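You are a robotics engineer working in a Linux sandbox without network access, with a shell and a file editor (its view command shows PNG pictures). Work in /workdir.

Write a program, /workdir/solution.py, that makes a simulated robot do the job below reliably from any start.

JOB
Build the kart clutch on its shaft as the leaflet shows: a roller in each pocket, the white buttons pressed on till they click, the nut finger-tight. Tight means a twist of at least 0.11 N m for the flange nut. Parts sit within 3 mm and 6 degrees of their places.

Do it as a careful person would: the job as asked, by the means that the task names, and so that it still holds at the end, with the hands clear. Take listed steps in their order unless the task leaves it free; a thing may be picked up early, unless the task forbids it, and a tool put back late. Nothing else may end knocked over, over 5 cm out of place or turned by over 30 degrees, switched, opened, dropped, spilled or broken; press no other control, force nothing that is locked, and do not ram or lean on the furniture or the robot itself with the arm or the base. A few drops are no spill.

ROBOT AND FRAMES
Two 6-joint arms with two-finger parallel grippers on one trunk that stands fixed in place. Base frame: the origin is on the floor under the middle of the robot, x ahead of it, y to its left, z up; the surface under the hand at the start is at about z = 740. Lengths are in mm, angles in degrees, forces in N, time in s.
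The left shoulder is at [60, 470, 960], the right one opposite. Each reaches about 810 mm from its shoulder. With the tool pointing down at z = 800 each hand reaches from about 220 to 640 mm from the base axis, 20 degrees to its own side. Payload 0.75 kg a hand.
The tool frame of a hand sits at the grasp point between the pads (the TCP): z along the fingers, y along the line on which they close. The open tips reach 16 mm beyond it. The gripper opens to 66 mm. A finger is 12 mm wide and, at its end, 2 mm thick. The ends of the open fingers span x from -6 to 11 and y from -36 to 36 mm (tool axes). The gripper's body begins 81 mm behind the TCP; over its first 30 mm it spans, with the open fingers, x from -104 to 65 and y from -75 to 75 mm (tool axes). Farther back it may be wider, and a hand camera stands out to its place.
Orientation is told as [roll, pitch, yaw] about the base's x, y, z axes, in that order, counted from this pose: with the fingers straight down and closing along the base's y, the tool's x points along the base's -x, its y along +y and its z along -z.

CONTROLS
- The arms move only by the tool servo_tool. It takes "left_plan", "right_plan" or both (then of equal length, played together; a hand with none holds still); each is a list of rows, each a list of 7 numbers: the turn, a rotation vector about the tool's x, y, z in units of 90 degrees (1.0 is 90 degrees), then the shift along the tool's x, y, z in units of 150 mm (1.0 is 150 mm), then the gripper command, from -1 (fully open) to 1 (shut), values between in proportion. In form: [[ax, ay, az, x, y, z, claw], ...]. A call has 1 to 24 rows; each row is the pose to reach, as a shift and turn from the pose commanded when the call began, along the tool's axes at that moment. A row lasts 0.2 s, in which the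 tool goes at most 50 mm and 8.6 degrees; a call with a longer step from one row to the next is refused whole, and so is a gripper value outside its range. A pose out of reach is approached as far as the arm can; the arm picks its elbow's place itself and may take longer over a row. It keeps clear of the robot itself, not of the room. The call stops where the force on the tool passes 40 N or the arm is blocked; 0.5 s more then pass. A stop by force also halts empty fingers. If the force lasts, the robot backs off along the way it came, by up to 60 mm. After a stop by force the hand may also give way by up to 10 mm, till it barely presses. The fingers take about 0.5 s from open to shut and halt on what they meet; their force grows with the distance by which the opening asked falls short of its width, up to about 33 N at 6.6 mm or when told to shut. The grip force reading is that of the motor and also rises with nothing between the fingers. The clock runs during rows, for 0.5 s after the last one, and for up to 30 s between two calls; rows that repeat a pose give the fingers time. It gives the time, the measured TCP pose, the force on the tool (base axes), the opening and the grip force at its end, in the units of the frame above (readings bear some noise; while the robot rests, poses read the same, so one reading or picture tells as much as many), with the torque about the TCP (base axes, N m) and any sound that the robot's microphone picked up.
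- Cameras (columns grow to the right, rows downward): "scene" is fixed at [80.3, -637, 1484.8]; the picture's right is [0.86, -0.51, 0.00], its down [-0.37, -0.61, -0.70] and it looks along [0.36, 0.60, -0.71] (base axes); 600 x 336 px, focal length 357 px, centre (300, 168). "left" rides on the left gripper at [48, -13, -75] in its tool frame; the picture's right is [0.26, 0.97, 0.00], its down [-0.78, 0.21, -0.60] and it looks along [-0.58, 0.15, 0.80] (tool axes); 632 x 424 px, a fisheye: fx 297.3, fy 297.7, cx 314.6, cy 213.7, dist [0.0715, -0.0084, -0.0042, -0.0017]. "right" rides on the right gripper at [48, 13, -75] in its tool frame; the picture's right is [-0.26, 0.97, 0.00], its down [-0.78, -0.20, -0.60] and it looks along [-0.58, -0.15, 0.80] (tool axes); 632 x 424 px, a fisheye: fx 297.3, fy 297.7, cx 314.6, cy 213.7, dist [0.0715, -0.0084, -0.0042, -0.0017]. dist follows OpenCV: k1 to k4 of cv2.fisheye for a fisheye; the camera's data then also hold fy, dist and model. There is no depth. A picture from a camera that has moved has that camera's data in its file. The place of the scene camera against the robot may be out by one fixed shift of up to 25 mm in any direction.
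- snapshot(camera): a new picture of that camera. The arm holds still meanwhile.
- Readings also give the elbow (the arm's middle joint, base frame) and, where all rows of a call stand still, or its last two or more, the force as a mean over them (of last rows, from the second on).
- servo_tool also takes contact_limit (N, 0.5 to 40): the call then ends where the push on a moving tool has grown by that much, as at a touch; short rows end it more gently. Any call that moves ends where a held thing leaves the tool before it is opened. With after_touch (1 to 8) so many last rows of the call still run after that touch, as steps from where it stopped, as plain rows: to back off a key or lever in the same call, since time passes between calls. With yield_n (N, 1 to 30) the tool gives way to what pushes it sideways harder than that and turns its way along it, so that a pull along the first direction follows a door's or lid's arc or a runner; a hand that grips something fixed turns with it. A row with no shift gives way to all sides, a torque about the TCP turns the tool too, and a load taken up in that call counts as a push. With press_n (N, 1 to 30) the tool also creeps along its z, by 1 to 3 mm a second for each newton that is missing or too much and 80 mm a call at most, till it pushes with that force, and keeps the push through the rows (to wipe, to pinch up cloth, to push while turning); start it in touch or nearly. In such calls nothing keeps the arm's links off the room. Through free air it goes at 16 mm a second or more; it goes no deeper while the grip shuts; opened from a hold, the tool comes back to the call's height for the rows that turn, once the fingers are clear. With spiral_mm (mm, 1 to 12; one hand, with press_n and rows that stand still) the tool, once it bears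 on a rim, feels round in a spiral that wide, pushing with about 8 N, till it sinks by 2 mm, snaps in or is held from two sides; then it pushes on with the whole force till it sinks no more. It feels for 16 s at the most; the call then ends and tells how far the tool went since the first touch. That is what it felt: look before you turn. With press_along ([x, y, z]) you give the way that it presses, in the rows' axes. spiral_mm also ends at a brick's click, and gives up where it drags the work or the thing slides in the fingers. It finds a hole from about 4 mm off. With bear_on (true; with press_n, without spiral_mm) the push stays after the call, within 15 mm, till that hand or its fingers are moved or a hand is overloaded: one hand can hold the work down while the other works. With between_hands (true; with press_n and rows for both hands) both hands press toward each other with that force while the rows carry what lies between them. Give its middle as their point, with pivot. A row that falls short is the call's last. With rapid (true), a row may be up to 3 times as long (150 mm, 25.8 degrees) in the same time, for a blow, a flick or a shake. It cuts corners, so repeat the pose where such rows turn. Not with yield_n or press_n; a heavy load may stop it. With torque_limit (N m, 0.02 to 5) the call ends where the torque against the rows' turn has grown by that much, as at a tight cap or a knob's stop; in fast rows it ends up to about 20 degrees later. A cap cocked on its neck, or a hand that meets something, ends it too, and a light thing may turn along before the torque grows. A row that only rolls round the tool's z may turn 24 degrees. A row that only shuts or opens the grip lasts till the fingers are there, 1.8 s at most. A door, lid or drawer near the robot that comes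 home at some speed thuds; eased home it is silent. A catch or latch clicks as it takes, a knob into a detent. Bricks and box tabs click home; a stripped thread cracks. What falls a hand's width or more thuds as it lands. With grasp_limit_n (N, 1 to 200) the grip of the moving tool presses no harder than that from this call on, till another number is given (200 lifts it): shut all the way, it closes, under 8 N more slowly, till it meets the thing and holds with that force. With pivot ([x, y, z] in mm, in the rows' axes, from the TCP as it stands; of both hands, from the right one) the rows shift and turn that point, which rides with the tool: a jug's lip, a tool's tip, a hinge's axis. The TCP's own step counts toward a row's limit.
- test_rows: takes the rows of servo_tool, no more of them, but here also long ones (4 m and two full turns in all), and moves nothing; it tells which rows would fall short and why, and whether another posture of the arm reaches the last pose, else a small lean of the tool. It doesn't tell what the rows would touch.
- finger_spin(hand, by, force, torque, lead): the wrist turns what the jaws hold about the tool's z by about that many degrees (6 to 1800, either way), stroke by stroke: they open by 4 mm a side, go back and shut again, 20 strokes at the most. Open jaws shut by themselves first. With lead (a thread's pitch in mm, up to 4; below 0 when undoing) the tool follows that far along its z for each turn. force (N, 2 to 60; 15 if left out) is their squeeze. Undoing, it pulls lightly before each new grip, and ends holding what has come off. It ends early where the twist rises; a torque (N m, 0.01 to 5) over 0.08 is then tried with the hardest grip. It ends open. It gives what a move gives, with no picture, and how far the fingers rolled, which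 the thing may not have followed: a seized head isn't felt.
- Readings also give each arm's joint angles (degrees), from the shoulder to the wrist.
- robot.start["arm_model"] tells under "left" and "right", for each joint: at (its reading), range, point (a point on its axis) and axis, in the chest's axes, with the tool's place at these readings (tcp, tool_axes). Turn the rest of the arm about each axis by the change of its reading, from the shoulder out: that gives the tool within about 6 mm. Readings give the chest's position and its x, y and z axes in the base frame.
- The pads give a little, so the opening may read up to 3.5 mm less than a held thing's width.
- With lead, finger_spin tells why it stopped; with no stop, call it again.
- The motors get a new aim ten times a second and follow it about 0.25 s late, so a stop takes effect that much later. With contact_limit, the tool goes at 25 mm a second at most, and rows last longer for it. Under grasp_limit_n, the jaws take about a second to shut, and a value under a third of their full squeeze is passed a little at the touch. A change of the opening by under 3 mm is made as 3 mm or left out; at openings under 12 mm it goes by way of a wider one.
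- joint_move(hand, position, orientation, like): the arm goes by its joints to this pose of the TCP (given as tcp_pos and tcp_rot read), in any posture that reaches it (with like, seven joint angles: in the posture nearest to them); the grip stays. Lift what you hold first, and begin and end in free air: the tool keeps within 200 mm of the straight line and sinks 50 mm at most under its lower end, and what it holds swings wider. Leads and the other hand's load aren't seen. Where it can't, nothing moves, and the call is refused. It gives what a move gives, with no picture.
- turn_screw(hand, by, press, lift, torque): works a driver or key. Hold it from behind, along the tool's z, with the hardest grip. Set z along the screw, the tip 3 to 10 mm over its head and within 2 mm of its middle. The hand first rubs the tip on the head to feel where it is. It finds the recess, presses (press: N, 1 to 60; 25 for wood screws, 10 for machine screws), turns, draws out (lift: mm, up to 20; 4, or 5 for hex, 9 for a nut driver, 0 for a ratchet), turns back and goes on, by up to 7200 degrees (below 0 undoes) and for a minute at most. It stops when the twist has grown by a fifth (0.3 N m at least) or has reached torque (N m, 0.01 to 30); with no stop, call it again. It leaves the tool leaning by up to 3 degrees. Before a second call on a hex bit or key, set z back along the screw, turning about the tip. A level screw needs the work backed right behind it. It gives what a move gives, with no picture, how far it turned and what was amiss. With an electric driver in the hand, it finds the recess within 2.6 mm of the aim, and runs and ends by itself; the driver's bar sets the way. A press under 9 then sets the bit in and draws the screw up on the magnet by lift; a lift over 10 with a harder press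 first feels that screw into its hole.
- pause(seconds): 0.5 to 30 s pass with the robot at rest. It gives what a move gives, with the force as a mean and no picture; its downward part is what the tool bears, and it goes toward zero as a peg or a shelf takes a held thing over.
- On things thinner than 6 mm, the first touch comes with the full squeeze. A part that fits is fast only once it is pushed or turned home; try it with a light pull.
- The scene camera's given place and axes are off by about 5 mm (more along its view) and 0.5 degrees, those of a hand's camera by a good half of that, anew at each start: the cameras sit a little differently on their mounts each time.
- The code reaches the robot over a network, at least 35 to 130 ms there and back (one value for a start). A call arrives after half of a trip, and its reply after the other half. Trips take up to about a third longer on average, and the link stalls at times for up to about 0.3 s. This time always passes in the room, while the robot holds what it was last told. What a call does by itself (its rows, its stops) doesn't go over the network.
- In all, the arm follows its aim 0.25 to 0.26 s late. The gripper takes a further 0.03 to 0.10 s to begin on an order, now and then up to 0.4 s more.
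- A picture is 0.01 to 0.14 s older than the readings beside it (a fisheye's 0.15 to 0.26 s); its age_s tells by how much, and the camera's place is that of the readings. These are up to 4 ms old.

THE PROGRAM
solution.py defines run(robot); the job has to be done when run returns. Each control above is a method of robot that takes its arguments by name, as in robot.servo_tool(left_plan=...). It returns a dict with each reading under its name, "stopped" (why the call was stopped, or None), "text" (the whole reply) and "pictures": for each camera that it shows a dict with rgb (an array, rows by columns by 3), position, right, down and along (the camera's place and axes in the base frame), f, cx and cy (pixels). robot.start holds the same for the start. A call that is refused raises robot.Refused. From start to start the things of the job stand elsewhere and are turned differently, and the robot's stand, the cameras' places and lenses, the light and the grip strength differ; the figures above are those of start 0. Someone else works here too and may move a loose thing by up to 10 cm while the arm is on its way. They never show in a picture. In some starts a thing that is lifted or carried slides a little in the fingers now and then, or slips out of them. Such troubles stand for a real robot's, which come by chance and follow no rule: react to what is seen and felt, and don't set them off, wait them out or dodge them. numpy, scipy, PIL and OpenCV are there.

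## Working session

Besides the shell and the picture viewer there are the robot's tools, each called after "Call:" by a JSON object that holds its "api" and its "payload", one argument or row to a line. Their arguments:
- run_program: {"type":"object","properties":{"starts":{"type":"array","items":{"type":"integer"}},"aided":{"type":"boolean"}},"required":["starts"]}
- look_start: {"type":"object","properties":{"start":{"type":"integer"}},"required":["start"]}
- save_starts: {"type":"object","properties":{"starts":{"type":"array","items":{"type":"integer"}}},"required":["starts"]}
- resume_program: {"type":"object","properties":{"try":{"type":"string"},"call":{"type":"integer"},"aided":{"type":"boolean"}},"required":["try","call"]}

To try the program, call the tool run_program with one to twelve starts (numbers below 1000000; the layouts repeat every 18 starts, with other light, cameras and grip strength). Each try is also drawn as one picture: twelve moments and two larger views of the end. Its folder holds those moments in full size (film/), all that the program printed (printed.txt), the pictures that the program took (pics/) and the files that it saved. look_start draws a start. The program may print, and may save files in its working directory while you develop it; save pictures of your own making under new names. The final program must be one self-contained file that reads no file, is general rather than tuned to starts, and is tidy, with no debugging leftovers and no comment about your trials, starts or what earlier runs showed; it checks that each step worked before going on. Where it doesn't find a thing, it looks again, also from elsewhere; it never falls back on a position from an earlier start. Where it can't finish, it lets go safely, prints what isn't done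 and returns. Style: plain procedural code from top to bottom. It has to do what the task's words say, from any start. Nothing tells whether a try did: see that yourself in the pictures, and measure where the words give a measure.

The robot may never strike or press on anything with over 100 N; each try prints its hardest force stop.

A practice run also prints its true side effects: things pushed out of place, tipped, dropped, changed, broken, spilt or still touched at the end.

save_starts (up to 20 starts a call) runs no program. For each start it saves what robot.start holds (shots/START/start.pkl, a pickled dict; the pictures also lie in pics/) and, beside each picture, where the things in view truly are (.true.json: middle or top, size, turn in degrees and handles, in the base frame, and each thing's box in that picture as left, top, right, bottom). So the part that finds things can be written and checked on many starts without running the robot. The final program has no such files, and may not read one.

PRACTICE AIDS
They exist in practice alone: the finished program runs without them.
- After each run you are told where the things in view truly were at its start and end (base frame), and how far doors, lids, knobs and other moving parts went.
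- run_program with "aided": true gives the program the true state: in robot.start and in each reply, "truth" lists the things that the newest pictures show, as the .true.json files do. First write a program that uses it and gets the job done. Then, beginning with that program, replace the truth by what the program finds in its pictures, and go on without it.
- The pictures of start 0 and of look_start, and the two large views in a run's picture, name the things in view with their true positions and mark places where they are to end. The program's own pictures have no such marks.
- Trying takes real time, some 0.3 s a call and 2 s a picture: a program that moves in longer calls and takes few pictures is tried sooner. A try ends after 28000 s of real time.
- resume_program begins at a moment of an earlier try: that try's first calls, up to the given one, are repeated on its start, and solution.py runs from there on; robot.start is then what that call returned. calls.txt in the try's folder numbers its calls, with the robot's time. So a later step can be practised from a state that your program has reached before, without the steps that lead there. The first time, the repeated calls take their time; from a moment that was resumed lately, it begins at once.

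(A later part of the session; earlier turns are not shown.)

```bash
cd /workdir; cat src/60_find.py src/40_edges.py
```

```text
# ---------------------------------------------------------------- finding the parts
# A tint is a colour's lightness, redness and yellowness against the bench's wood.

LEVEL = np.eye(3)[:2]

# count, radius and height as it stands, lowest and highest tint, and the ring that has this tint
KINDS = {
    'ramp plate': (1, 50, 16, (-2, -2, -3), (2, -0.15, -0.6), (16, 46)),
    'sliding sheave': (1, 52, 34, (-1.2, -0.32, -0.62), (1, -0.05, -0.2), (14, 49)),
    'fixed sheave': (1, 52, 58, (-1.2, -0.2, 0.12), (1, 0.13, 2), (14, 49)),
    'roller': (6, 9, 13, (-2, -3, -0.45), (1, -0.28, 2), (0, 7)),
    'idler': (1, 17, 14, (-2, 0.13, 0.05), (1, 2, 2), (12, 17)),
    'spacer': (1, 16, 10, (-3, -0.3, -0.7), (-0.3, 0.04, -0.05), (9, 15.5)),
    'washer': (1, 16, 5, (-0.35, -0.3, -0.62), (1, 0, -0.14), (7.5, 15)),
    'nut': (1, 12.5, 14, (-2, -0.15, 0.14), (1, 0.15, 2), (5, 12)),
    'button': (3, 6.5, 21, (-0.05, -0.3, -0.62), (1, 0, -0.13), (0, 7))}
ROLLING = ('roller', 'button')
# The tilts of its axis at which a part can come to rest, the usual one first.
TILTS = {'spacer': (0, 90), 'idler': (0, 90), 'roller': (90, 0), 'button': (90, 0, 180), 'nut': (0, 106, 180)}
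ROBOT_FRONT, RACK_HEIGHT = 175, 8
JIG_TINT, JIG_SIZE, JIG_HEIGHT = ((-1.3, 0.0, -0.6), (0.1, 0.5, -0.08)), np.array([128, 148]), 16
BOLT = np.array([55, 65])
THINGS = []
WORK = {'mistaken': [], 'rests': [], 'failed': [], 'beyond reach': 0, 'squarings': 0}


def wood_colour(view):
    """The wood's colour in a picture, judged by its hue in this camera's other pictures."""
    if 'wood' not in view:
        top, seen = top_view(view, level_grid((200, -600), (680, 560), TABLE, 4.0), 0.3)
        colours = top[seen] if seen.sum() > 100 else view['rgb'][view['clear'] > 0].astype(np.float32)
        known = ARM[view['hand']].get('wood', np.median(colours, axis=0))
        tints = tint_of(colours, known)
        alike = (np.abs(tints) < [0.6, 0.08, 0.14]).all(1)
        view['wood'] = np.median(colours[alike], axis=0) if alike.sum() > 100 else known
    return view['wood']


def tint_of(colours, wood):
    logs = np.log(colours + 10) - np.log(wood + 10)
    return logs @ np.array([[2, 2, 2], [6, -6, 0], [3, 3, -6]], np.float32).T / 6


def tint_map(views, grid):
    """Median tint of a level grid over several pictures, and where any of them shows it."""
    layers = np.full((len(views),) + grid.shape, np.nan, np.float32)
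    for layer, view in zip(layers, views):
        top, seen = top_view(view, grid, 0.4)
        layer[seen] = tint_of(top[seen], wood_colour(view))
    layers.sort(axis=0)
    count = np.isfinite(layers[..., :1]).sum(0, keepdims=True)
    tints = np.nan_to_num(sum(np.take_along_axis(layers, k, 0)[0] for k in ((count - 1) // 2, count // 2)) / 2)
    seen = count[0, ..., 0] > 0
    wood = ((np.abs(tints) < [0.45, 0.09, 0.18]).all(2) & seen).astype(np.float32)
    size = (int(130 / (grid[1, 0, 0] - grid[0, 0, 0])),) * 2
    drift = cv2.blur(tints * wood[..., None], size) / (cv2.blur(wood, size)[..., None] + 0.03)
    return (tints - drift) * seen[..., None], seen


def within(tints, low, high):
    """How surely each tint lies between two others (0 to 1)."""
    margin = np.minimum(tints - np.float32(low), np.float32(high) - tints) / np.float32([0.2, 0.07, 0.1])
    return np.clip(0.5 + margin.min(-1), 0, 1)


def blob_scores(tints, grid, kind, inner, outer):
    """How much each place of a map looks like the middle of a ring with a part's tint."""
    step = grid[1, 0, 0] - grid[0, 0, 0]
    span = np.arange(-int((outer + 14) / step), int((outer + 14) / step) + 1) * step
    radii = np.hypot(span[:, None], span)
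    body, around = (radii >= inner) & (radii <= outer), (radii > outer + 6) & (radii < outer + 14)
    kernel = (body / body.sum() - around / around.sum()).astype(np.float32)
    return cv2.filter2D(within(tints, *KINDS[kind][3:5]), -1, kernel)


def lying(yaw):
    """Axes of a part that lies with its own axis pointing to this azimuth."""
    return rot_z(yaw) @ rot_y(90)


def is_lying(turn):
    return abs(turn[2, 2]) < 0.7


def tilt_of(turn):
    return np.degrees(np.arccos(np.clip(turn[2, 2], -1, 1)))


def tumbled(thing):
    """Whether a part on the bench rests in another way than the usual one."""
    return not thing['fitted'] and abs(tilt_of(thing['turn']) - TILTS.get(thing['kind'], [0])[0]) > 45


def foot_of(kind):
    return {'roller': -6.5, 'button': -10.5}.get(kind, 0.0)


def hull_of(kind):
    radius, height = KINDS[kind][1:3]
    rings = (radius, 0), (radius / 2, 0), (9 if kind == 'nut' else min(radius, 17), height)
    return np.vstack([circle(ring, foot_of(kind) + z)[:, 0] for ring, z in rings])


def middle_of(thing):
    return thing['position'] + thing['turn'][:, 2] * (foot_of(thing['kind']) + KINDS[thing['kind']][2] / 2)


def top_of(thing):
    return thing['position'][2] + (hull_of(thing['kind']) @ thing['turn'][2]).max()


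def rest_pose(kind, place, turn):
    """The pose of a part with this turn that touches the level of a place, its middle over that place."""
    middle = turn[:, 2] * (foot_of(kind) + KINDS[kind][2] / 2)
    return place - at_height(middle, (hull_of(kind) @ turn[2]).min()), turn


def nearest_views(views, point, count):
    """The pictures that show a point from nearest."""
    showing = [view for view in views if sample(view['clear'], project(view, point)[None, None])[0, 0]]
    return sorted(showing, key=lambda view: np.linalg.norm(view['eye'] - point))[:count]


def hole_depth(view, position, turn):
    """How much darker the middle of a button's nearer end is than the ring round it; None if no end shows."""
    facing = unit(view['eye'] - position) @ turn[:, 2]
    span = np.linspace(-2, 2, 9)
    spots = lattice(span, span, [10.5 * np.sign(facing)])[:, None] + np.vstack([circle(1, 0), circle(4.3, 0)])[:, 0]
    pixels = project(view, position + spots @ turn.T)
    if abs(facing) < 0.4 or sample(view['clear'], pixels, cv2.INTER_NEAREST).mean() < 0.7:
        return None
    grey = np.log(sample(view['rgb'].astype(np.float32), pixels).mean(2) + 10)
    return (np.sort(grey[:, 13:])[:, 2] - grey[:, :13].mean(1)).max()


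def likeness(view, kind, positions, turns):
    """How much of a part has the part's hue in a picture (0 to 1), at one or many poses."""
    _, radius, height, low, high, (inner, outer) = KINDS[kind]
    if kind in ROLLING and is_lying(turns.reshape(-1, 3, 3)[0]):
        spots = np.tile(circle(3, radius * 0.8)[::2, 0], (4, 1))
        spots = spots + np.linspace(4 - height / 2, height / 2 - 4, 4).repeat(8)[:, None] * turns[..., None, :, 2]
    else:
        top = {'fixed sheave': 6, 'sliding sheave': 18, 'ramp plate': 4, 'nut': 8, 'roller': 4, 'button': 0}
        ring = 7.3 if kind == 'roller' else (inner + outer) / 2
        spots = circle(ring, top.get(kind, height))[:, 0] @ turns.swapaxes(-1, -2)
    pixels = project(view, positions[..., None, :] + spots)
    shown = sample(view['clear'], pixels, cv2.INTER_NEAREST)
    tints = tint_of(sample(view['rgb'], pixels).astype(np.float32), wood_colour(view))
    return (shown * within(tints, (-9,) + low[1:], (9,) + high[1:])).sum(-1) / np.maximum(shown.sum(-1), 4)


def postures(kind, place, stray):
    """The poses in which a part may rest at a place; a stray one may have tumbled."""
    floors = [TABLE + JIG_HEIGHT * (np.abs(place - WORK['axis'])[:2] < JIG_SIZE / 2).all()]
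    if kind == 'roller':
        racked = any(gap(place, rest_place) < 15 for rest_place in WORK['rests'])
        floors = [floors[0], floors[0] + RACK_HEIGHT][racked and not stray:]
    yaws = (0, 90) if kind == 'roller' else (0, 90, 180, 270)
    return [rest_pose(kind, at_height(place, floor), rot_z(yaw) @ rot_y(tilt)) for floor in floors
            for tilt in TILTS.get(kind, [0])[:3 if stray else 1] for yaw in (yaws if tilt % 180 else [0])]


def twists_for(kind, turn, angle):
    """The turn about the vertical that a picture can tell for a part."""
    return [angle * UP] if is_lying(turn) or 'marks' in SHAPES[kind] else []


def size_up(views, kind, place, stray):
    """Fit a part that was spotted near a place."""
    views = nearest_views(views, place, 4)
    doubt = 14 if kind == 'sliding sheave' else 7
    fits = [fit_pose(views, kind, position, turn, doubt * LEVEL, twists_for(kind, turn, 60), tinted=kind in ROLLING)
            for position, turn in postures(kind, place, stray) if views]
    position, turn, support = max(fits, key=lambda fit: fit[2], default=(place, np.eye(3), 0))
    return {'kind': kind, 'position': position, 'turn': turn, 'support': support,
            'fitted': False, 'lost': False, 'stray': stray}


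def spot(views, scores, grid, kind, count, stray):
    """The likeliest parts of a kind at the peaks of a map of scores."""
    found = []
    for _ in range(count + 3):
        if scores.max() < 0.22:
            break
        place = grid.reshape(-1, 3)[scores.argmax()]
        thing = size_up(views, kind, place, stray)
        doubts = sum(gap(place, other) < 15 for other in WORK['mistaken'])
        thing['score'] = scores.max() * thing['support'] * 0.6 ** doubts
        dbg('   spot', kind, thing['position'], tilt_of(thing['turn']), scores.max(), thing['support'])
        found += [thing] if outside(middle_of(thing), THINGS + found, 2) else []
        scores[np.linalg.norm(grid - place, axis=2) < 2 * KINDS[kind][1] + 6] = 0
    return [thing for thing in sorted(found, key=lambda thing: -thing['score'])[:count] if thing['score'] > 0.24]


def outside(places, things, margin=4):
    """Which of some places none of these things covers."""
    free = np.ones(places.shape[:-1], bool)
    for thing in things:
        free &= np.linalg.norm((places - middle_of(thing))[..., :2], axis=-1) > KINDS[thing['kind']][1] + margin
    return free


def find_jig(views, tints, grid):
    """Find the shaft, and mark the leaflet and what else stands behind the jig."""
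    step = grid[1, 0, 0] - grid[0, 0, 0]
    scores = cv2.blur(within(tints, *JIG_TINT), tuple((JIG_SIZE[::-1] / step).astype(int).tolist()))
    place = at_height(grid.reshape(-1, 3)[scores.argmax()], TABLE)
    views = nearest_views(views, place + 30 * UP, 6)
    WORK['axis'], _, support = fit_pose(views, 'collar', place, np.eye(3), 14 * LEVEL)
    paper = ((tints[..., 2] < -0.13) & (grid[..., 0] > place[0] + 80)).astype(np.uint8)
    _, labels, boxes, _ = cv2.connectedComponentsWithStats(cv2.morphologyEx(paper, cv2.MORPH_OPEN, disc(3 / step)))
    WORK['leaflet'] = np.zeros(grid.shape[:2], np.uint8)
    for label, (left, _, wide, _, _) in enumerate(boxes):
        if label and 200 < wide * step < 800 and left > 0:
            points = np.argwhere(labels == label)[:, ::-1]
            behind = np.c_[points[:, 0], np.full(len(points), len(grid))]
            cv2.fillConvexPoly(WORK['leaflet'], cv2.convexHull(np.vstack([points, behind])), 1)
    return scores.max() > 0.45 and support > 0.25


def find_bench(views):
    """Find the jig and the part of the bench on which things may lie; tells whether that worked."""
    for hand in HANDS:
        ARM[hand]['wood'] = np.median([wood_colour(view) for view in views if view['hand'] == hand], axis=0)
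    grid = level_grid(BENCH_LOW, BENCH_HIGH, TABLE + 8, MAP_STEP)
    tints, seen = tint_map(views, grid)
    if not find_jig(views, tints, grid):
        return False
    wood = ((np.abs(tints) < [0.6, 0.1, 0.18]).all(2) & seen).astype(np.uint8)
    boxes = cv2.connectedComponentsWithStats(cv2.morphologyEx(wood, cv2.MORPH_OPEN, disc(6)))[2]
    left, _, wide, _, _ = boxes[1 + boxes[1:, 4].argmax()]
    bench = (WORK['leaflet'] == 0) & (grid[..., 0] > ROBOT_FRONT + 6)
    bench[:, :left + 4] = bench[:, left + wide - 4:] = False
    offsets = np.abs(grid - WORK['axis'])[..., :2]
    WORK['free'] = bench & (offsets > JIG_SIZE / 2).any(2)
    WORK['open'] = bench & (np.linalg.norm(offsets, axis=2) > 34) & (np.linalg.norm(offsets - BOLT, axis=2) > 14)
    return True


def find_parts(views, near=None, stray=False):
    """Add to THINGS those missing parts that the pictures show; stray ones may lie anyhow, also on the jig."""
    grid = level_grid(BENCH_LOW, BENCH_HIGH, TABLE + 8, MAP_STEP)
    low, high = (tint_map(views, grid + z * UP)[0] for z in (0, 12))
    area = WORK['open' if stray else 'free'] & (near is None or np.linalg.norm((grid - near)[..., :2], axis=2) < 190)
    for kind in KINDS:
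        missing = KINDS[kind][0] - sum(thing['kind'] == kind for thing in THINGS)
        if missing > 0:
            scores = blob_scores(high if kind == 'roller' else low, grid, kind, *KINDS[kind][5])
            if stray and kind in TILTS:
                scores = np.maximum(scores, 0.9 * blob_scores(low if kind == 'roller' else high, grid, kind, 0, 7))
            if kind in ('nut', 'idler', 'spacer'):  # the shade of the robot's base has their tint
                scores[grid[..., 0] < ROBOT_FRONT + 24] *= 0.6
            THINGS.extend(spot(views, scores * (area & outside(grid, THINGS)), grid, kind, missing, stray))
    racked = [thing['position'] for thing in loose('roller') if abs(thing['position'][2] - TABLE - RACK_HEIGHT - 9) < 1]
    if len(racked) > 2:
        WORK['rests'] += [place for place in racked if all(gap(place, known) > 8 for known in WORK['rests'])]


def loose(kind):
    return [thing for thing in THINGS if thing['kind'] == kind and not thing['fitted'] and not thing['lost']]


def fitted(kind):
    return [thing for thing in THINGS if thing['kind'] == kind and thing['fitted']]


# ---------------------------------------------------------------- shapes of the parts
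# An outline is an array of short 3D strokes: [..., n, (point, direction), xyz].

def circle(radius, z, centre=(0, 0)):
    angles = np.linspace(0, 2 * np.pi, int(12 + 1.5 * radius), endpoint=False)
    out = np.c_[np.cos(angles), np.sin(angles), 0 * angles]
    return np.stack([radius * out + [centre[0], centre[1], z], np.cross(UP, out)], 1)


def segment(a, b):
    a, b = np.array(a, float), np.array(b, float)
    count = int(np.clip(np.linalg.norm(b - a) / 2, 2, 14))
    points = a + np.outer((np.arange(count) + 0.5) / count, b - a)
    return np.stack([points, np.tile(unit(b - a), (count, 1))], 1)


def repeated(strokes, angles):
    return np.vstack([np.vstack(strokes) @ rot_z(angle).T for angle in angles])


POST_RADIUS, POCKET_RADIUS = 41.6, 34.2
POSTS, POCKETS = (30, 150, 270), range(0, 360, 60)

# A part's own z is its axis. Cones are (radius, z, radius, z) of an outer face; rims are
# (radius, z, side it is seen from); marks are further strokes on the upper side.
SHAPES = {
    'collar': {'cones': [(8.5, 31, 8.5, 60), (22, 16.5, 22, 28.5)], 'rims': [(21.5, 29.3, 1)]},
    'spacer': {'cones': [(15.9, 0.8, 15.9, 9.2)],
               'rims': [(15.8, 9.4, 1), (9.1, 9.7, 1), (15.8, 0.6, -1), (9.1, 0.3, -1)]},
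    'fixed sheave': {'cones': [(52, 0, 52, 2), (12, 20, 12, 58)], 'rims': [(52, 2, 1), (11.7, 58, 1), (9, 58, 1)]},
    'idler': {'cones': [(16.9, 0.8, 16.9, 13.2)],
              'rims': [(16.8, 13.4, 1), (12.9, 13.6, 1), (16.8, 0.6, -1), (12.9, 0.4, -1)]},
    'sliding sheave': {
        'cones': [], 'rims': [(52, 21.5, 1), (49, 21.5, 1), (16.5, 32, 1), (12.9, 32, 1)],
        'marks': np.vstack([repeated([segment((24, y, 22), (47, y, 22)) for y in (-10.4, -8.65, 8.65, 10.4)], POCKETS),
                            repeated([circle(4.75, 23.5, (POST_RADIUS, 0)), circle(2.4, 33.5, (POST_RADIUS, 0))],
                                     POSTS)])},
    'roller': {'cones': [(8.8, -6, 8.8, 6)], 'rims': [(8.8, 6, 1), (8.8, -6, -1), (5.5, 6, 1), (5.5, -6, -1)]},
    'button': {'cones': [(6.5, -10.2, 6.5, -1.3), (6.5, -1.3, 6.5, 8), (6.5, 8, 4.5, 10.5)],
               'rims': [(4.5, 10.5, 1), (6.2, -10.5, -1), (2.8, -9.5, -1)]},
    'ramp plate': {
        'cones': [], 'rims': [(49.7, 4, 1), (14.7, 16, 1), (9.3, 16, 1)],
        'marks': repeated([segment((34, -7.5, 4), (34, 7.5, 4)), segment((34, 7.5, 4), (49, 7.5, 4)),
                           segment((34, -7.5, 4), (49, -7.5, 4))], POSTS)},
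    'washer': {'cones': [(15.9, 0.6, 15.9, 4.4)], 'rims': [(15.8, 4.5, 1), (6.6, 4.7, 1)]},
    'nut': {'cones': [(12.5, 0, 12.5, 2)], 'rims': [(12.5, 2, 1), (6, 14, 1), (12.5, 0, -1), (6, 0, -1)],
            'marks': repeated([segment((9, -5.2, 14), (9, 5.2, 14))], POCKETS)}}


def outline_of(kind, eye):
    """The strokes of a part that show from an eye given in the part's own axes."""
    shape, level = SHAPES[kind], unit(at_height(eye, 0))
    strokes = [circle(radius, z) for radius, z, side in shape['rims'] if (eye[2] - z) * side > 0]
    if 'marks' in shape and eye[2] > 20:
        strokes.append(shape['marks'])
    for low_radius, low, high_radius, high in shape['cones']:
        aside = np.degrees(np.arccos(min(low_radius / np.hypot(eye[0], eye[1]), 1)))
        for side in (-1, 1):
            out = rot_z(side * aside) @ level
            strokes.append(segment(low_radius * out + low * UP, high_radius * out + high * UP))
        for radius, z, far in ((low_radius, low, eye[2] > low), (high_radius, high, eye[2] < high)):
            ring = circle(radius, z)
            if far:
                strokes.append(ring[ring[:, 0] @ level > radius * np.cos(np.radians(aside))])
    return np.vstack(strokes)


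# ---------------------------------------------------------------- fitting outlines to pictures

def posed(outline, positions, turns):
    """An outline at several poses."""
    strokes = np.einsum('nij,skj->nski', turns, outline, optimize=True)
    strokes[:, :, 0] += positions[:, None]
    return strokes


def edge_field(view, points, sigma, tinted):
    """Colour gradient products of a picture round some points, and that patch's corner; `tinted` ignores shadows."""
    pixels, size = project(view, points).reshape(-1, 2), np.array(view['clear'].shape[::-1])
    low = np.clip(pixels.min(0) - 20, 0, size - 20).astype(int)
    high = np.clip(pixels.max(0) + 20, low + 20, size).astype(int)
    patch = np.s_[low[1]:high[1], low[0]:high[0]]
    image = blur(np.sqrt(view['rgb'][patch].astype(np.float32) + 4), sigma)
    if tinted:
        wood = unit(np.sqrt(wood_colour(view) + 4)).astype(np.float32)
        image = 1.6 * (image - 0.92 * (image @ wood)[..., None] * wood)
    dx, dy = (cv2.Sobel(image, cv2.CV_32F, k, 1 - k, scale=sigma / 8) for k in (1, 0))
    return np.dstack([(a * b).sum(2) for a, b in ((dx, dx), (dx, dy), (dy, dy))] + [view['clear'][patch]]), low


def edge_support(view, outline, positions, turns, sigma, tinted):
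    """For each pose, how clearly the picture has edges along an outline, and how many strokes are in view."""
    field, corner = edge_field(view, posed(outline[::7], positions[:200], turns[:200])[:, :, 0], sigma, tinted)
    sums = []
    for batch in np.array_split(np.arange(len(positions)), 1 + len(positions) * len(outline) // 40000):
        strokes = posed(outline, positions[batch], turns[batch])
        pixels = project(view, strokes[:, :, 0])
        along = unit(project(view, strokes[:, :, 0] + 0.2 * strokes[:, :, 1]) - pixels)
        xx, xy, yy, shown = np.moveaxis(sample(field, pixels - corner), -1, 0)
        across = xx * along[..., 1] ** 2 - 2 * xy * along[..., 0] * along[..., 1] + yy * along[..., 0] ** 2
        strength = np.maximum(across, 0) / np.sqrt(xx + yy + 1e-6) * (across / (xx + yy + 1e-6))
        sums.append(np.sum([shown * strength / (strength + 0.5), shown], -1))
    return np.hstack(sums)


def fit_pose(views, kind, position, turn, shifts, twists=(), stiffness=0.0, tinted=False):
    """Search the pose at which a part's outline lies best on the pictures' edges.

    `shifts` and `twists` are the vectors (mm, degrees) by which it may be off; `tinted` asks for its hue too.
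    Gives the position, the turn and the mean support of the strokes in view.
    """
    moves = np.array([np.r_[v, 0, 0, 0] for v in shifts] + [np.r_[0, 0, 0, v] for v in twists]).reshape(-1, 6)
    outlines = [outline_of(kind, (view['eye'] - position) @ turn) for view in views]

    def poses(amounts):
        steps = amounts @ moves
        return position + steps[:, :3], Rotation.from_rotvec(steps[:, 3:], degrees=True).as_matrix() @ turn

    def support(amounts, sigma):
        positions, turns = poses(amounts)
        sums = sum(edge_support(view, outline, positions, turns, sigma, tinted)
                   for view, outline in zip(views, outlines))
        hue = np.max([likeness(view, kind, positions, turns) for view in views], axis=0) if tinted else 1
        return hue * sums[0] / np.maximum(sums[1], max(20, 0.9 * sums[1].mean()))

    chance = np.random.default_rng(0)
    amounts = chance.uniform(-1, 1, (600 * len(moves), len(moves)))
    for sigma in (2.4, 2.4, 1.5, 1.5, 0.9, 0.9, 0.9, 0.9):
        scores = support(amounts, sigma) - stiffness * (amounts ** 2).sum(1)
        best = amounts[np.argsort(-scores)[:4 + 3 * len(moves)]]
        scatter = chance.normal(size=(40 * len(moves), len(best))) @ (best - best[0]) * (1.3 / np.sqrt(len(best)))
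        scatter += chance.normal(size=scatter.shape) * 0.008 * sigma
        amounts = np.vstack([best, np.clip(best[0] + scatter, -1, 1)])
    positions, turns = poses(best[:1])
    return positions[0], turns[0], support(best[:1], 0.9)[0]
```

```bash
cd /workdir; cat src/25_hand.py; cat dev/spy.py dev/full.py dev/t11m.py; cat build.sh final.sh
```

```text
# ---------------------------------------------------------------- the hand's shape

def lattice(xs, ys, zs):
    return np.array([[x, y, z] for x in xs for y in ys for z in zs], float)


FINGER_TIP = np.array([3.0, 0.6, 15.8])
HAND_BODY = np.vstack([lattice((-22, 0, 22), np.linspace(-75, 75, 8), (-76,)),
                       lattice((-22, 22), np.linspace(-75, 75, 8), (-102,)),
                       lattice((42, 63), (-22, 0, 22), (-72, -92)),
                       lattice((-108, -85, -62, -38), (-24, 0, 24), (-100, -135)),
                       lattice((-28, 28), (-26, 0, 26), (-125, -150, -175, -200))])


def finger_points(width, side):
    """Points on one finger, in the tool frame."""
    return np.array([[x, FINGER_TIP[1] + side * (width / 2 + y), FINGER_TIP[2] - depth]
                     for depth in (0, 4, 9, 15, 22, 30, 42, 56, 72, 90)
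                     for x in np.linspace(-2 - 0.39 * min(depth, 58), 8 + 0.3 * min(depth, 62), 3)
                     for y in (0.14 * depth, 2 + 0.44 * min(depth, 60))])


def clear_of_fingers(view):
    """Mask of the pixels that show neither a finger nor the dark rim of the lens."""
    hand = view['hand']
    place, axes = mount(hand)
    hidden = np.zeros(view['rgb'].shape[:2], np.uint8)
    for side in (-1, 1):
        pixels = to_pixels(hand, (finger_points(view['width'], side) - place) @ axes).reshape(-1, 6, 2)
        for near, far in zip(pixels, pixels[1:]):
            cv2.fillConvexPoly(hidden, cv2.convexHull(np.vstack([near, far]).round().astype(np.int32)), 1)
    hidden = cv2.dilate(hidden, disc(4))
    lens = ARM[hand]['lens']
    rows, columns = np.indices(hidden.shape)
    off_axis = np.hypot(columns - lens['centre'][0], rows - lens['centre'][1]) / lens['focal'][0]
    clear = ((hidden == 0) & (off_axis < 1.1)).astype(np.uint8)
    return cv2.copyMakeBorder(clear[3:-3, 3:-3], 3, 3, 3, 3, cv2.BORDER_CONSTANT)



# ---- dev harness
import pickle, time, os, glob
cv2.setNumThreads(1)
np.set_printoptions(precision=1,suppress=True,linewidth=200)
_LOG=open('dbg.txt','w'); ROBOT=[None]
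def dbg(*a):
    print(ROBOT[0].n if ROBOT[0] else '',*['%.2f'%x if isinstance(x,(float,np.floating)) else x for x in a],file=_LOG,flush=True)
def lean_of(R): return '%d/%d'%(wrap(azimuth(R[:,1])-90),np.degrees(np.arctan2(-R[2,0],-R[2,2])))
class Spy:
    def __init__(s,robot,n=0): s.r=robot; s.start=robot.start; s.n=n; s.log=[]; s.Refused=robot.Refused; ROBOT[0]=s
    def __getattr__(s,k):
        f=getattr(s.r,k)
        def g(**kw):
            r=f(**kw); s.n+=1; s.last=r
            if k!='snapshot':
                s.log.append((s.n,k,kw,{a:b for a,b in r.items() if a not in('pictures','truth')},{h:ARM[h].get('aim') for h in HANDS},dict(LOAD)))
                extra=[l for l in r['text'].split('\n') if not l.startswith(('stops so far','left_','right_','t:','chest','left joints','right joints'))]
                if r['stopped'] or extra: dbg('  !!',k,r['stopped'],' | '.join(extra)[:330])
            return r
        return g
_look=look
def look(robot,hand):
    v=_look(robot,hand); v['call']=robot.n; H=HELD[hand]
    pickle.dump(dict(hand=hand,q=v['q'],width=v['width'],rgb=v['rgb'],truth=robot.last.get('truth'),call=robot.n,load=LOAD[hand],
        held=H and (H['kind'],)+held_pose(hand)),open('v%03d.pkl'%robot.n,'wb'))
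    return v
STATE=('ARM','WORK','THINGS','HELD','LOAD')
def keep(robot):
    pickle.dump({k:globals()[k] for k in STATE},open('s%d.pkl'%robot.n,'wb')); pickle.dump(ARM,open('arm.pkl','wb'))
def recall(robot):
    """find the saved state that belongs to this resumed moment"""
    t,q=robot.start['t'],np.r_[robot.start['left_tcp_pos'],robot.start['right_tcp_pos']]
    best=None
    for f in glob.glob('/workdir/runs/%s_start*/s%d.pkl'%RESUME):
        S=pickle.load(open(f,'rb')); e=np.abs(np.r_[forward('left',S['ARM']['left']['q'])[0],forward('right',S['ARM']['right']['q'])[0]]-q).max()
        if best is None or e<best[0]: best=(e,S)
    globals().update(best[1]); dbg('recalled',best[0]); take_readings(robot.start)

import traceback
_run=run; _advance=advance
def now(robot): return robot.log[-1][3]['t'] if robot.log else 0
def advance(robot,kind):
    keep(robot); t=time.process_time(); n=len(still_to_fit()); _advance(robot,kind)
    if len(still_to_fit())<n: dbg('## done',kind,'cpu %.0f'%(time.process_time()-t),'t',now(robot))
def run(robot):
    robot=Spy(robot)
    try: _run(robot)
    except Exception as e: dbg(traceback.format_exc()); print('CRASH',repr(e)[:200])
    finally: pickle.dump(robot.log,open('log.pkl','wb')); keep(robot)
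exec(open('/workdir/dev/lib.py').read())
LOG=[]
def dbg(*a): LOG.append(a)
rng=np.random.default_rng(int(sys.argv[1]))
for d,n in (('030_start101',94),('030_start119',89),('030_start83',90),('031_start137',92),('034_start209',0)):
    if n:
        S=pickle.load(open('runs/%s/s%d.pkl'%(d,n),'rb')); globals().update(S)
    else:
        THINGS.clear(); load_tidy('runs/'+d); loose('spacer')[0].update(position=WORK['axis']+30*UP,fitted=True); WORK['failed']=[]
    b=max(loose('button'),key=lambda t:t['position'][0]); p0,R0=b['position'].copy(),b['turn'].copy(); out=[]
    for k in range(int(sys.argv[2])):
        e=np.r_[rng.uniform(-1.5,4,2),0]; b.update(position=p0+e,turn=rot_z(rng.uniform(-4,4))@R0); LOG.clear(); t=time.time()
        plan=plan_move(b,seats_for('button'),True); lee=[a[3] for a in LOG if a[0]=='snug']
        out.append('%s%.1f/%s'%('' if in_shadow(b) else 'NOSHADOW',plan['cost'],'%.1f'%max(lee) if lee else 'ord'))
    print(d,p0,'%.0fs'%(time.time()-t),' '.join(out),flush=True)
#!/bin/sh
# usage: build.sh [dev files...]
cd /workdir; cat src/*.py "$@" > solution.py; python3 -m py_compile solution.py
#!/bin/sh
# tidy build: src without the dbg lines
cd /workdir; cat src/*.py | grep -v '^ *dbg(' > solution.py; python3 -m py_compile solution.py && python3 dev/lint.py
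```

```bash
cd /workdir; ls runs | tr '\n' ' '; echo; ls runs/034_start201 | head; cat dev/press.py; grep -n -i "snap\|click" runs/034_start201/calls.txt | head -20; head -c 1500 runs/034_start201/calls.txt
```

```text
002_start1 003_start0 004_start0 005_start0 006_start0 007_start0 008_start0 009_start0 009_start22 010_start0 011_start0 011_start1 012_start0 013_start10 013_start11 013_start12 013_start13 013_start2 013_start22 013_start3 013_start5 013_start6 013_start7 013_start8 013_start9 014_start0 015_start0 015_start5 015_start6 016_start0 017_start5 018_start5 019_start5 020_start5 021_start5 022_start0 022_start13 022_start5 023_start0 023_start13 023_start3 023_start5 024_start10 024_start12 024_start14 024_start15 024_start16 024_start17 024_start19 024_start4 024_start6 024_start7 024_start8 024_start9 025_start18 025_start20 025_start21 025_start23 025_start25 025_start27 025_start30 025_start31 025_start33 025_start35 025_start37 025_start40 026_start18 026_start20 026_start21 026_start23 026_start25 026_start26 026_start27 026_start31 026_start40 026_start48 027_start13 027_start20 027_start5 027_start9 028_start11 028_start29 028_start47 028_start65 029_start38 029_start42 029_start44 029_start46 029_start49 029_start50 029_start51 029_start52 029_start53 029_start55 030_start101 030_start119 030_start39 030_start43 030_start60 030_start62 030_start66 030_start71 030_start73 030_start83 031_start137 031_start24 031_start28 031_start36 031_start41 031_start45 031_start56 031_start57 031_start58 031_start61 031_start67 031_start84 032_start0 033_start137 034_start200 034_start201 034_start202 034_start203 034_start204 034_start205 034_start206 034_start207 034_start208 034_start209 034_start210 034_start211 035_start201 
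cal.pkl
calls.txt
film
film.png
pics
printed.txt
solution.py
# summary of all button presses: pose, depth on pin, force, sink, lateral shift, result
import glob,re,sys
for d in sorted(glob.glob('/workdir/runs/%s_start*'%sys.argv[1])):
    out=[]; P=[]; on=False
    def flush():
        global P
        if P: out.append('F%.0f(%.0f,%.0f) lat %.1f,%.1f sink %.1f%s'%(P[-1][6],P[-1][4],P[-1][5],*P[-1][1:4],' SNAP' if snap else '')); P=[]
    for l in open(d+'/dbg.txt'):
        w=l.replace('[',' ').replace(']',' ').split()
        if '== button' in l: pose=w[3][0]+' '+w[-1]; snap=False; P=[]; out=[]
        elif len(w)>2 and w[1]=='on' and w[2]=='pin': out.append('%s pin %s'%(w[0],w[3]))
        elif len(w)>2 and w[1]=='on' and w[2]=='cap': flush(); out.append('cap %s,%s,%s F%s'%(*w[3:6],w[8]))
        elif 'heard: snap' in l: snap=True
        elif 'passed 40' in l or '!! servo_tool f' in l: out.append('stop')
        elif len(w)>2 and w[1]=='press': P.append([float(x) for x in w[2:]])
        elif ('## done button' in l or 'SETBACK' in l) and out:
            flush(); print(d.split('start')[1],pose,' | '.join(out),'ok' if 'done' in l else 'FAIL'); out=[]
8:8 20.8 s snapshot
11:11 27.1 s snapshot
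15:15 34.5 s snapshot
18:18 39.8 s snapshot
21:21 44.8 s snapshot
25:25 52.5 s snapshot
28:28 59.0 s snapshot
31:31 65.0 s snapshot
36:36 78.1 s snapshot
39:39 84.4 s snapshot
43:43 91.8 s snapshot
46:46 97.1 s snapshot
49:49 102.1 s snapshot
53:53 109.8 s snapshot
56:56 116.3 s snapshot
59:59 122.4 s snapshot
64:64 163.9 s snapshot
69:69 172.7 s snapshot
72:72 178.9 s snapshot
88:88 220.5 s snapshot
1 0.8 s joint_move
2 1.7 s joint_move
3 7.1 s servo_tool
4 11.0 s servo_tool
5 15.4 s servo_tool
6 19.7 s servo_tool
7 20.7 s servo_tool
8 20.8 s snapshot
9 25.9 s servo_tool
10 26.9 s servo_tool
11 27.1 s snapshot
12 30.3 s servo_tool
13 33.4 s servo_tool
14 34.4 s servo_tool
15 34.5 s snapshot
16 38.6 s servo_tool
17 39.7 s servo_tool
18 39.8 s snapshot
19 43.7 s servo_tool
20 44.7 s servo_tool
21 44.8 s snapshot
22 48.1 s servo_tool
23 51.4 s servo_tool
24 52.4 s servo_tool
25 52.5 s snapshot
26 57.8 s servo_tool
27 58.8 s servo_tool
28 59.0 s snapshot
29 63.8 s servo_tool
30 64.9 s servo_tool
31 65.0 s snapshot
32 68.3 s servo_tool
33 72.7 s servo_tool
34 77.0 s servo_tool
35 78.0 s servo_tool
36 78.1 s snapshot
37 83.2 s servo_tool
38 84.2 s servo_tool
39 84.4 s snapshot
40 87.6 s servo_tool
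41 90.7 s servo_tool
42 91.7 s servo_tool
43 91.8 s snapshot
44 95.9 s servo_tool
45 97.0 s servo_tool
46 97.1 s snapshot
47 100.9 s servo_tool
48 102.0 s servo_tool
49 102.1 s snapshot
50 105.4 s servo_tool
51 108.6 s servo_tool
52 109.7 s servo_tool
53 109.8 s snapshot
54 115.2 s servo_tool
55 116.2 s servo_tool
56 116.3 s snapshot
57 121.2 s servo_tool
58 122.3 s servo_tool
59 122.4 s snapshot
60 125.7 s servo_tool
61 159.3 s servo_tool
62 162.7 s servo_tool
63 163.8 s servo_tool
64 163.9 s snapshot
65 167.0 s servo_tool
66 169.9 s servo_tool
67 171.5 s servo_tool
68 172.6 s servo_tool
69 172.7 s snapshot
70 177.7 s servo_tool
71 178.8 s servo_tool
72 178.9 s snapshot
73 182.0 s s
```

```bash
cd /workdir; python3 dev/press.py 031; ls runs/031_start36 | grep -v '^[vs][0-9]' ; ls runs/035_start201 | grep -v '^[vs][0-9]'; cat runs/035_start201/dbg.txt | head -60; cat dev/x15.py
```

```text
137 r -180/-55 451 pin 0.29 | F26(-1,-1) lat 0.5,-2.1 sink 3.8 SNAP ok
137 r -110/-45 501 pin -0.08 | F14(-1,0) lat 1.9,0.8 sink 5.2 SNAP ok
137 l 110/-50 550 pin 0.77 | F19(-2,2) lat 1.1,-0.8 sink 3.4 SNAP ok
24 r -170/-55 433 pin 2.84 | F22(-1,-3) lat 0.6,-0.8 sink 2.6 SNAP ok
24 r -160/-50 475 pin 3.82 | F24(1,-2) lat 0.1,1.4 sink 3.2 SNAP ok
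24 l -180/-45 530 pin 4.38 | F18(-0,0) lat 0.2,0.3 sink 3.5 SNAP ok
28 r 160/-45 455 pin 0.53 | F22(3,3) lat 0.4,-1.2 sink 4.2 SNAP ok
28 r -180/-45 488 pin 0.62 | F15(1,0) lat 1.1,-0.7 sink 3.0 SNAP ok
28 r -100/-45 525 pin 1.85 | F13(0,0) lat 0.3,0.6 sink 3.4 SNAP ok
36 r -80/-45 384 pin 2.74 | F24(-0,1) lat -2.0,0.2 sink 3.6 SNAP ok
36 r -180/-50 466 pin 1.27 | F23(-1,-1) lat 0.4,-1.2 sink 4.3 SNAP ok
36 r -180/-45 514 pin -0.65 | F25(-0,-2) lat -0.4,0.1 sink 4.3 SNAP ok
41 r -80/-50 434 pin 0.26 | F24(-3,-2) lat -0.4,0.8 sink 3.9 SNAP ok
41 r -180/-55 470 pin 0.06 | F19(0,-2) lat 0.7,-0.3 sink 3.7 SNAP ok
41 r -100/-45 520 pin 0.49 | F19(-2,0) lat -0.7,0.3 sink 3.1 SNAP ok
45 r -180/-45 412 pin 1.34 | F21(1,-1) lat 1.0,0.7 sink 4.5 SNAP ok
45 l 110/-50 447 pin 0.52 | F25(-2,2) lat 1.5,-3.2 sink 4.6 SNAP ok
45 r -100/-45 503 pin 1.79 | F33(-3,-1) lat -1.2,2.2 sink 7.7 SNAP ok
56 l 90/-45 429 pin 2.85 | F28(-0,-0) lat 0.3,-3.1 sink 5.0 SNAP ok
56 r -100/-45 486 pin 2.07 | F37(-1,-0) lat -0.9,0.9 sink 7.3 FAIL
56 r -80/-45 537 pin -1.45 | F17(-2,-0) lat -2.7,1.5 sink 4.4 SNAP ok
56 r -180/-50 589 pin 1.89 | F22(-5,-5) lat 1.8,0.0 sink 3.0 SNAP ok
57 r -100/-45 449 pin 0.45 | F25(-2,0) lat 0.9,0.1 sink 2.5 SNAP ok
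57 r -180/-55 484 pin 3.09 | F31(-2,-5) lat -0.1,-0.2 sink 4.4 SNAP ok
57 r -180/-45 545 pin 0.90 | F27(-2,-2) lat -0.4,1.2 sink 2.1 SNAP ok
58 r -180/-55 385 pin 0.18 | F15(-1,-2) lat 0.1,-0.9 sink 3.3 SNAP ok
58 l 150/-45 437 pin 0.20 | F21(-0,1) lat 1.3,-0.5 sink 3.9 SNAP ok
58 r -100/-45 494 pin 0.20 | F20(-1,-1) lat -1.3,0.8 sink 3.5 SNAP ok
61 r -180/-55 415 pin 2.46 | F19(-1,-2) lat -0.2,-0.1 sink 3.3 SNAP ok
61 l -180/-45 468 pin -0.03 | F28(-0,3) lat 0.8,0.0 sink 6.5 SNAP ok
61 l 160/-45 561 pin 0.70 | F25(-1,3) lat 0.8,-0.7 sink 3.9 SNAP ok
67 r -90/-55 473 pin 0.81 | F14(-2,-2) lat -0.2,0.9 sink 3.2 SNAP ok
67 r -90/-55 511 pin 0.11 | F37(-2,-3) lat 0.8,2.7 sink 8.1 FAIL
67 r -150/-55 596 pin -3.03 | 613 pin 0.05 | F25(1,2) lat 2.2,2.4 sink 4.5 SNAP ok
67 l 50/-45 673 pin 0.95 | F18(-0,1) lat -1.0,0.5 sink 4.1 SNAP ok
84 r -90/-55 419 pin -0.23 | F27(-0,-2) lat -1.1,1.7 sink 4.9 SNAP ok
84 l -150/-55 488 pin -0.77 | 498 pin 3.48 | F27(-1,3) lat 0.1,-0.2 sink 10.9 SNAP ok
84 r -100/-45 554 pin -0.79 | F25(1,1) lat 2.1,1.3 sink 4.4 SNAP ok
arm.pkl
calls.txt
dbg.txt
film
film.png
log.pkl
pics
printed.txt
solution.py
calls.txt
dbg.txt
film
film.png
pics
printed.txt
solution.py
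9 bring 1 [0.2 0.9 1.5]
10 sink 9.53 11.53 [-0.3 -0.4 -4. ] [-5.  -3.7  6. ]
11 sink 3.98 5.98 [-0.8 -1.  -3.5] [-4.4 -3.5  6.7]
12 press 4.00 [0.6 0.6 0.3] [-4.  -3.1  5.7]
13 press 8.00 [0.6 0.6 0.5] [-0.5 -0.4 12.2]
14 press 12.00 [0.5 0.9 0.7] [ 1.1  0.4 17.2]
15 press 16.00 [0.5 0.9 0.7] [ 0.3  0.2 20.7]
16 press 20.00 [0.6 0.9 0.7] [-3.2 -3.  22.3]
17 press 24.00 [0.6 0.9 0.9] [-2.6 -2.6 26.2]
18 press 28.00 [0.6 0.9 0.9] [-1.1 -0.8 30.2]
19 press 32.00 [0.4 1.  1.1] [-2.6 -1.9 32.8]
20 press 35.45 [0.4 0.7 1.2] [-2.6 -2.4 37.7]

import traceback
def show(robot,tag):
    look(robot,'right')
    print(tag,[(t['name'][:9],t['centre'],t['tilt'],t['foot_top_z']) for t in robot.last.get('truth') or [] if t['centre'][2]>800 and ('button' in t['name'] or 'sliding' in t['name'] or 'ramp' in t['name'])])
def run(robot):
    robot=Spy(robot)
    c=pickle.load(open('/workdir/runs/034_start201/cal.pkl','rb')); ARM.update(c[0]); WORK.update(c[1])
    take_readings(robot.start)
    for hand in HANDS:
        ARM[hand].update(claw=-1.0, lag=LAG_START.copy(), doubt=np.array([np.diag(s ** 2) for s in np.abs(LAG_START) * 0.25 + [0.1, 0, 0]])); reset_aim(robot,hand)
    ax=WORK['axis']; THINGS[:]=[dict(kind=k,position=ax+z*UP,turn=rot_z(30),fitted=True,lost=False) for k,z in (('fixed sheave',40),('sliding sheave',66),('ramp plate',98))]
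    try:
        v=look_at(robot,'right',ax+100*UP,190,30); show(robot,'before')
        top=ax+41.6*heading(179)+109.5*UP
        turns=[tool_turn(f,l) for f in range(0,360,15) for l in (0,10,20)]
        pos=np.array([top+2*UP-T@FINGER_TIP for T in turns]); k=pose_costs('right',pos,np.array(turns),np.zeros(len(turns)),25,height_maps()).argmin()
        ARM['right']['claw']=1.0
        travel(robot,'right',joints_for('right',pos[k]+12*UP,turns[k])); bring(robot,'right',FINGER_TIP,top+8*UP,0.8)
        work_down(robot,'right',FINGER_TIP,top-3*UP,[],9); HEARD.clear(); press_home(robot,'right',FINGER_TIP)
        print('clicked',clicked(),off_by('right',FINGER_TIP,top))
        withdraw(robot,'right'); look_at(robot,'right',ax+100*UP,190,30); show(robot,'after')
    except Exception as e: print(traceback.format_exc())
```

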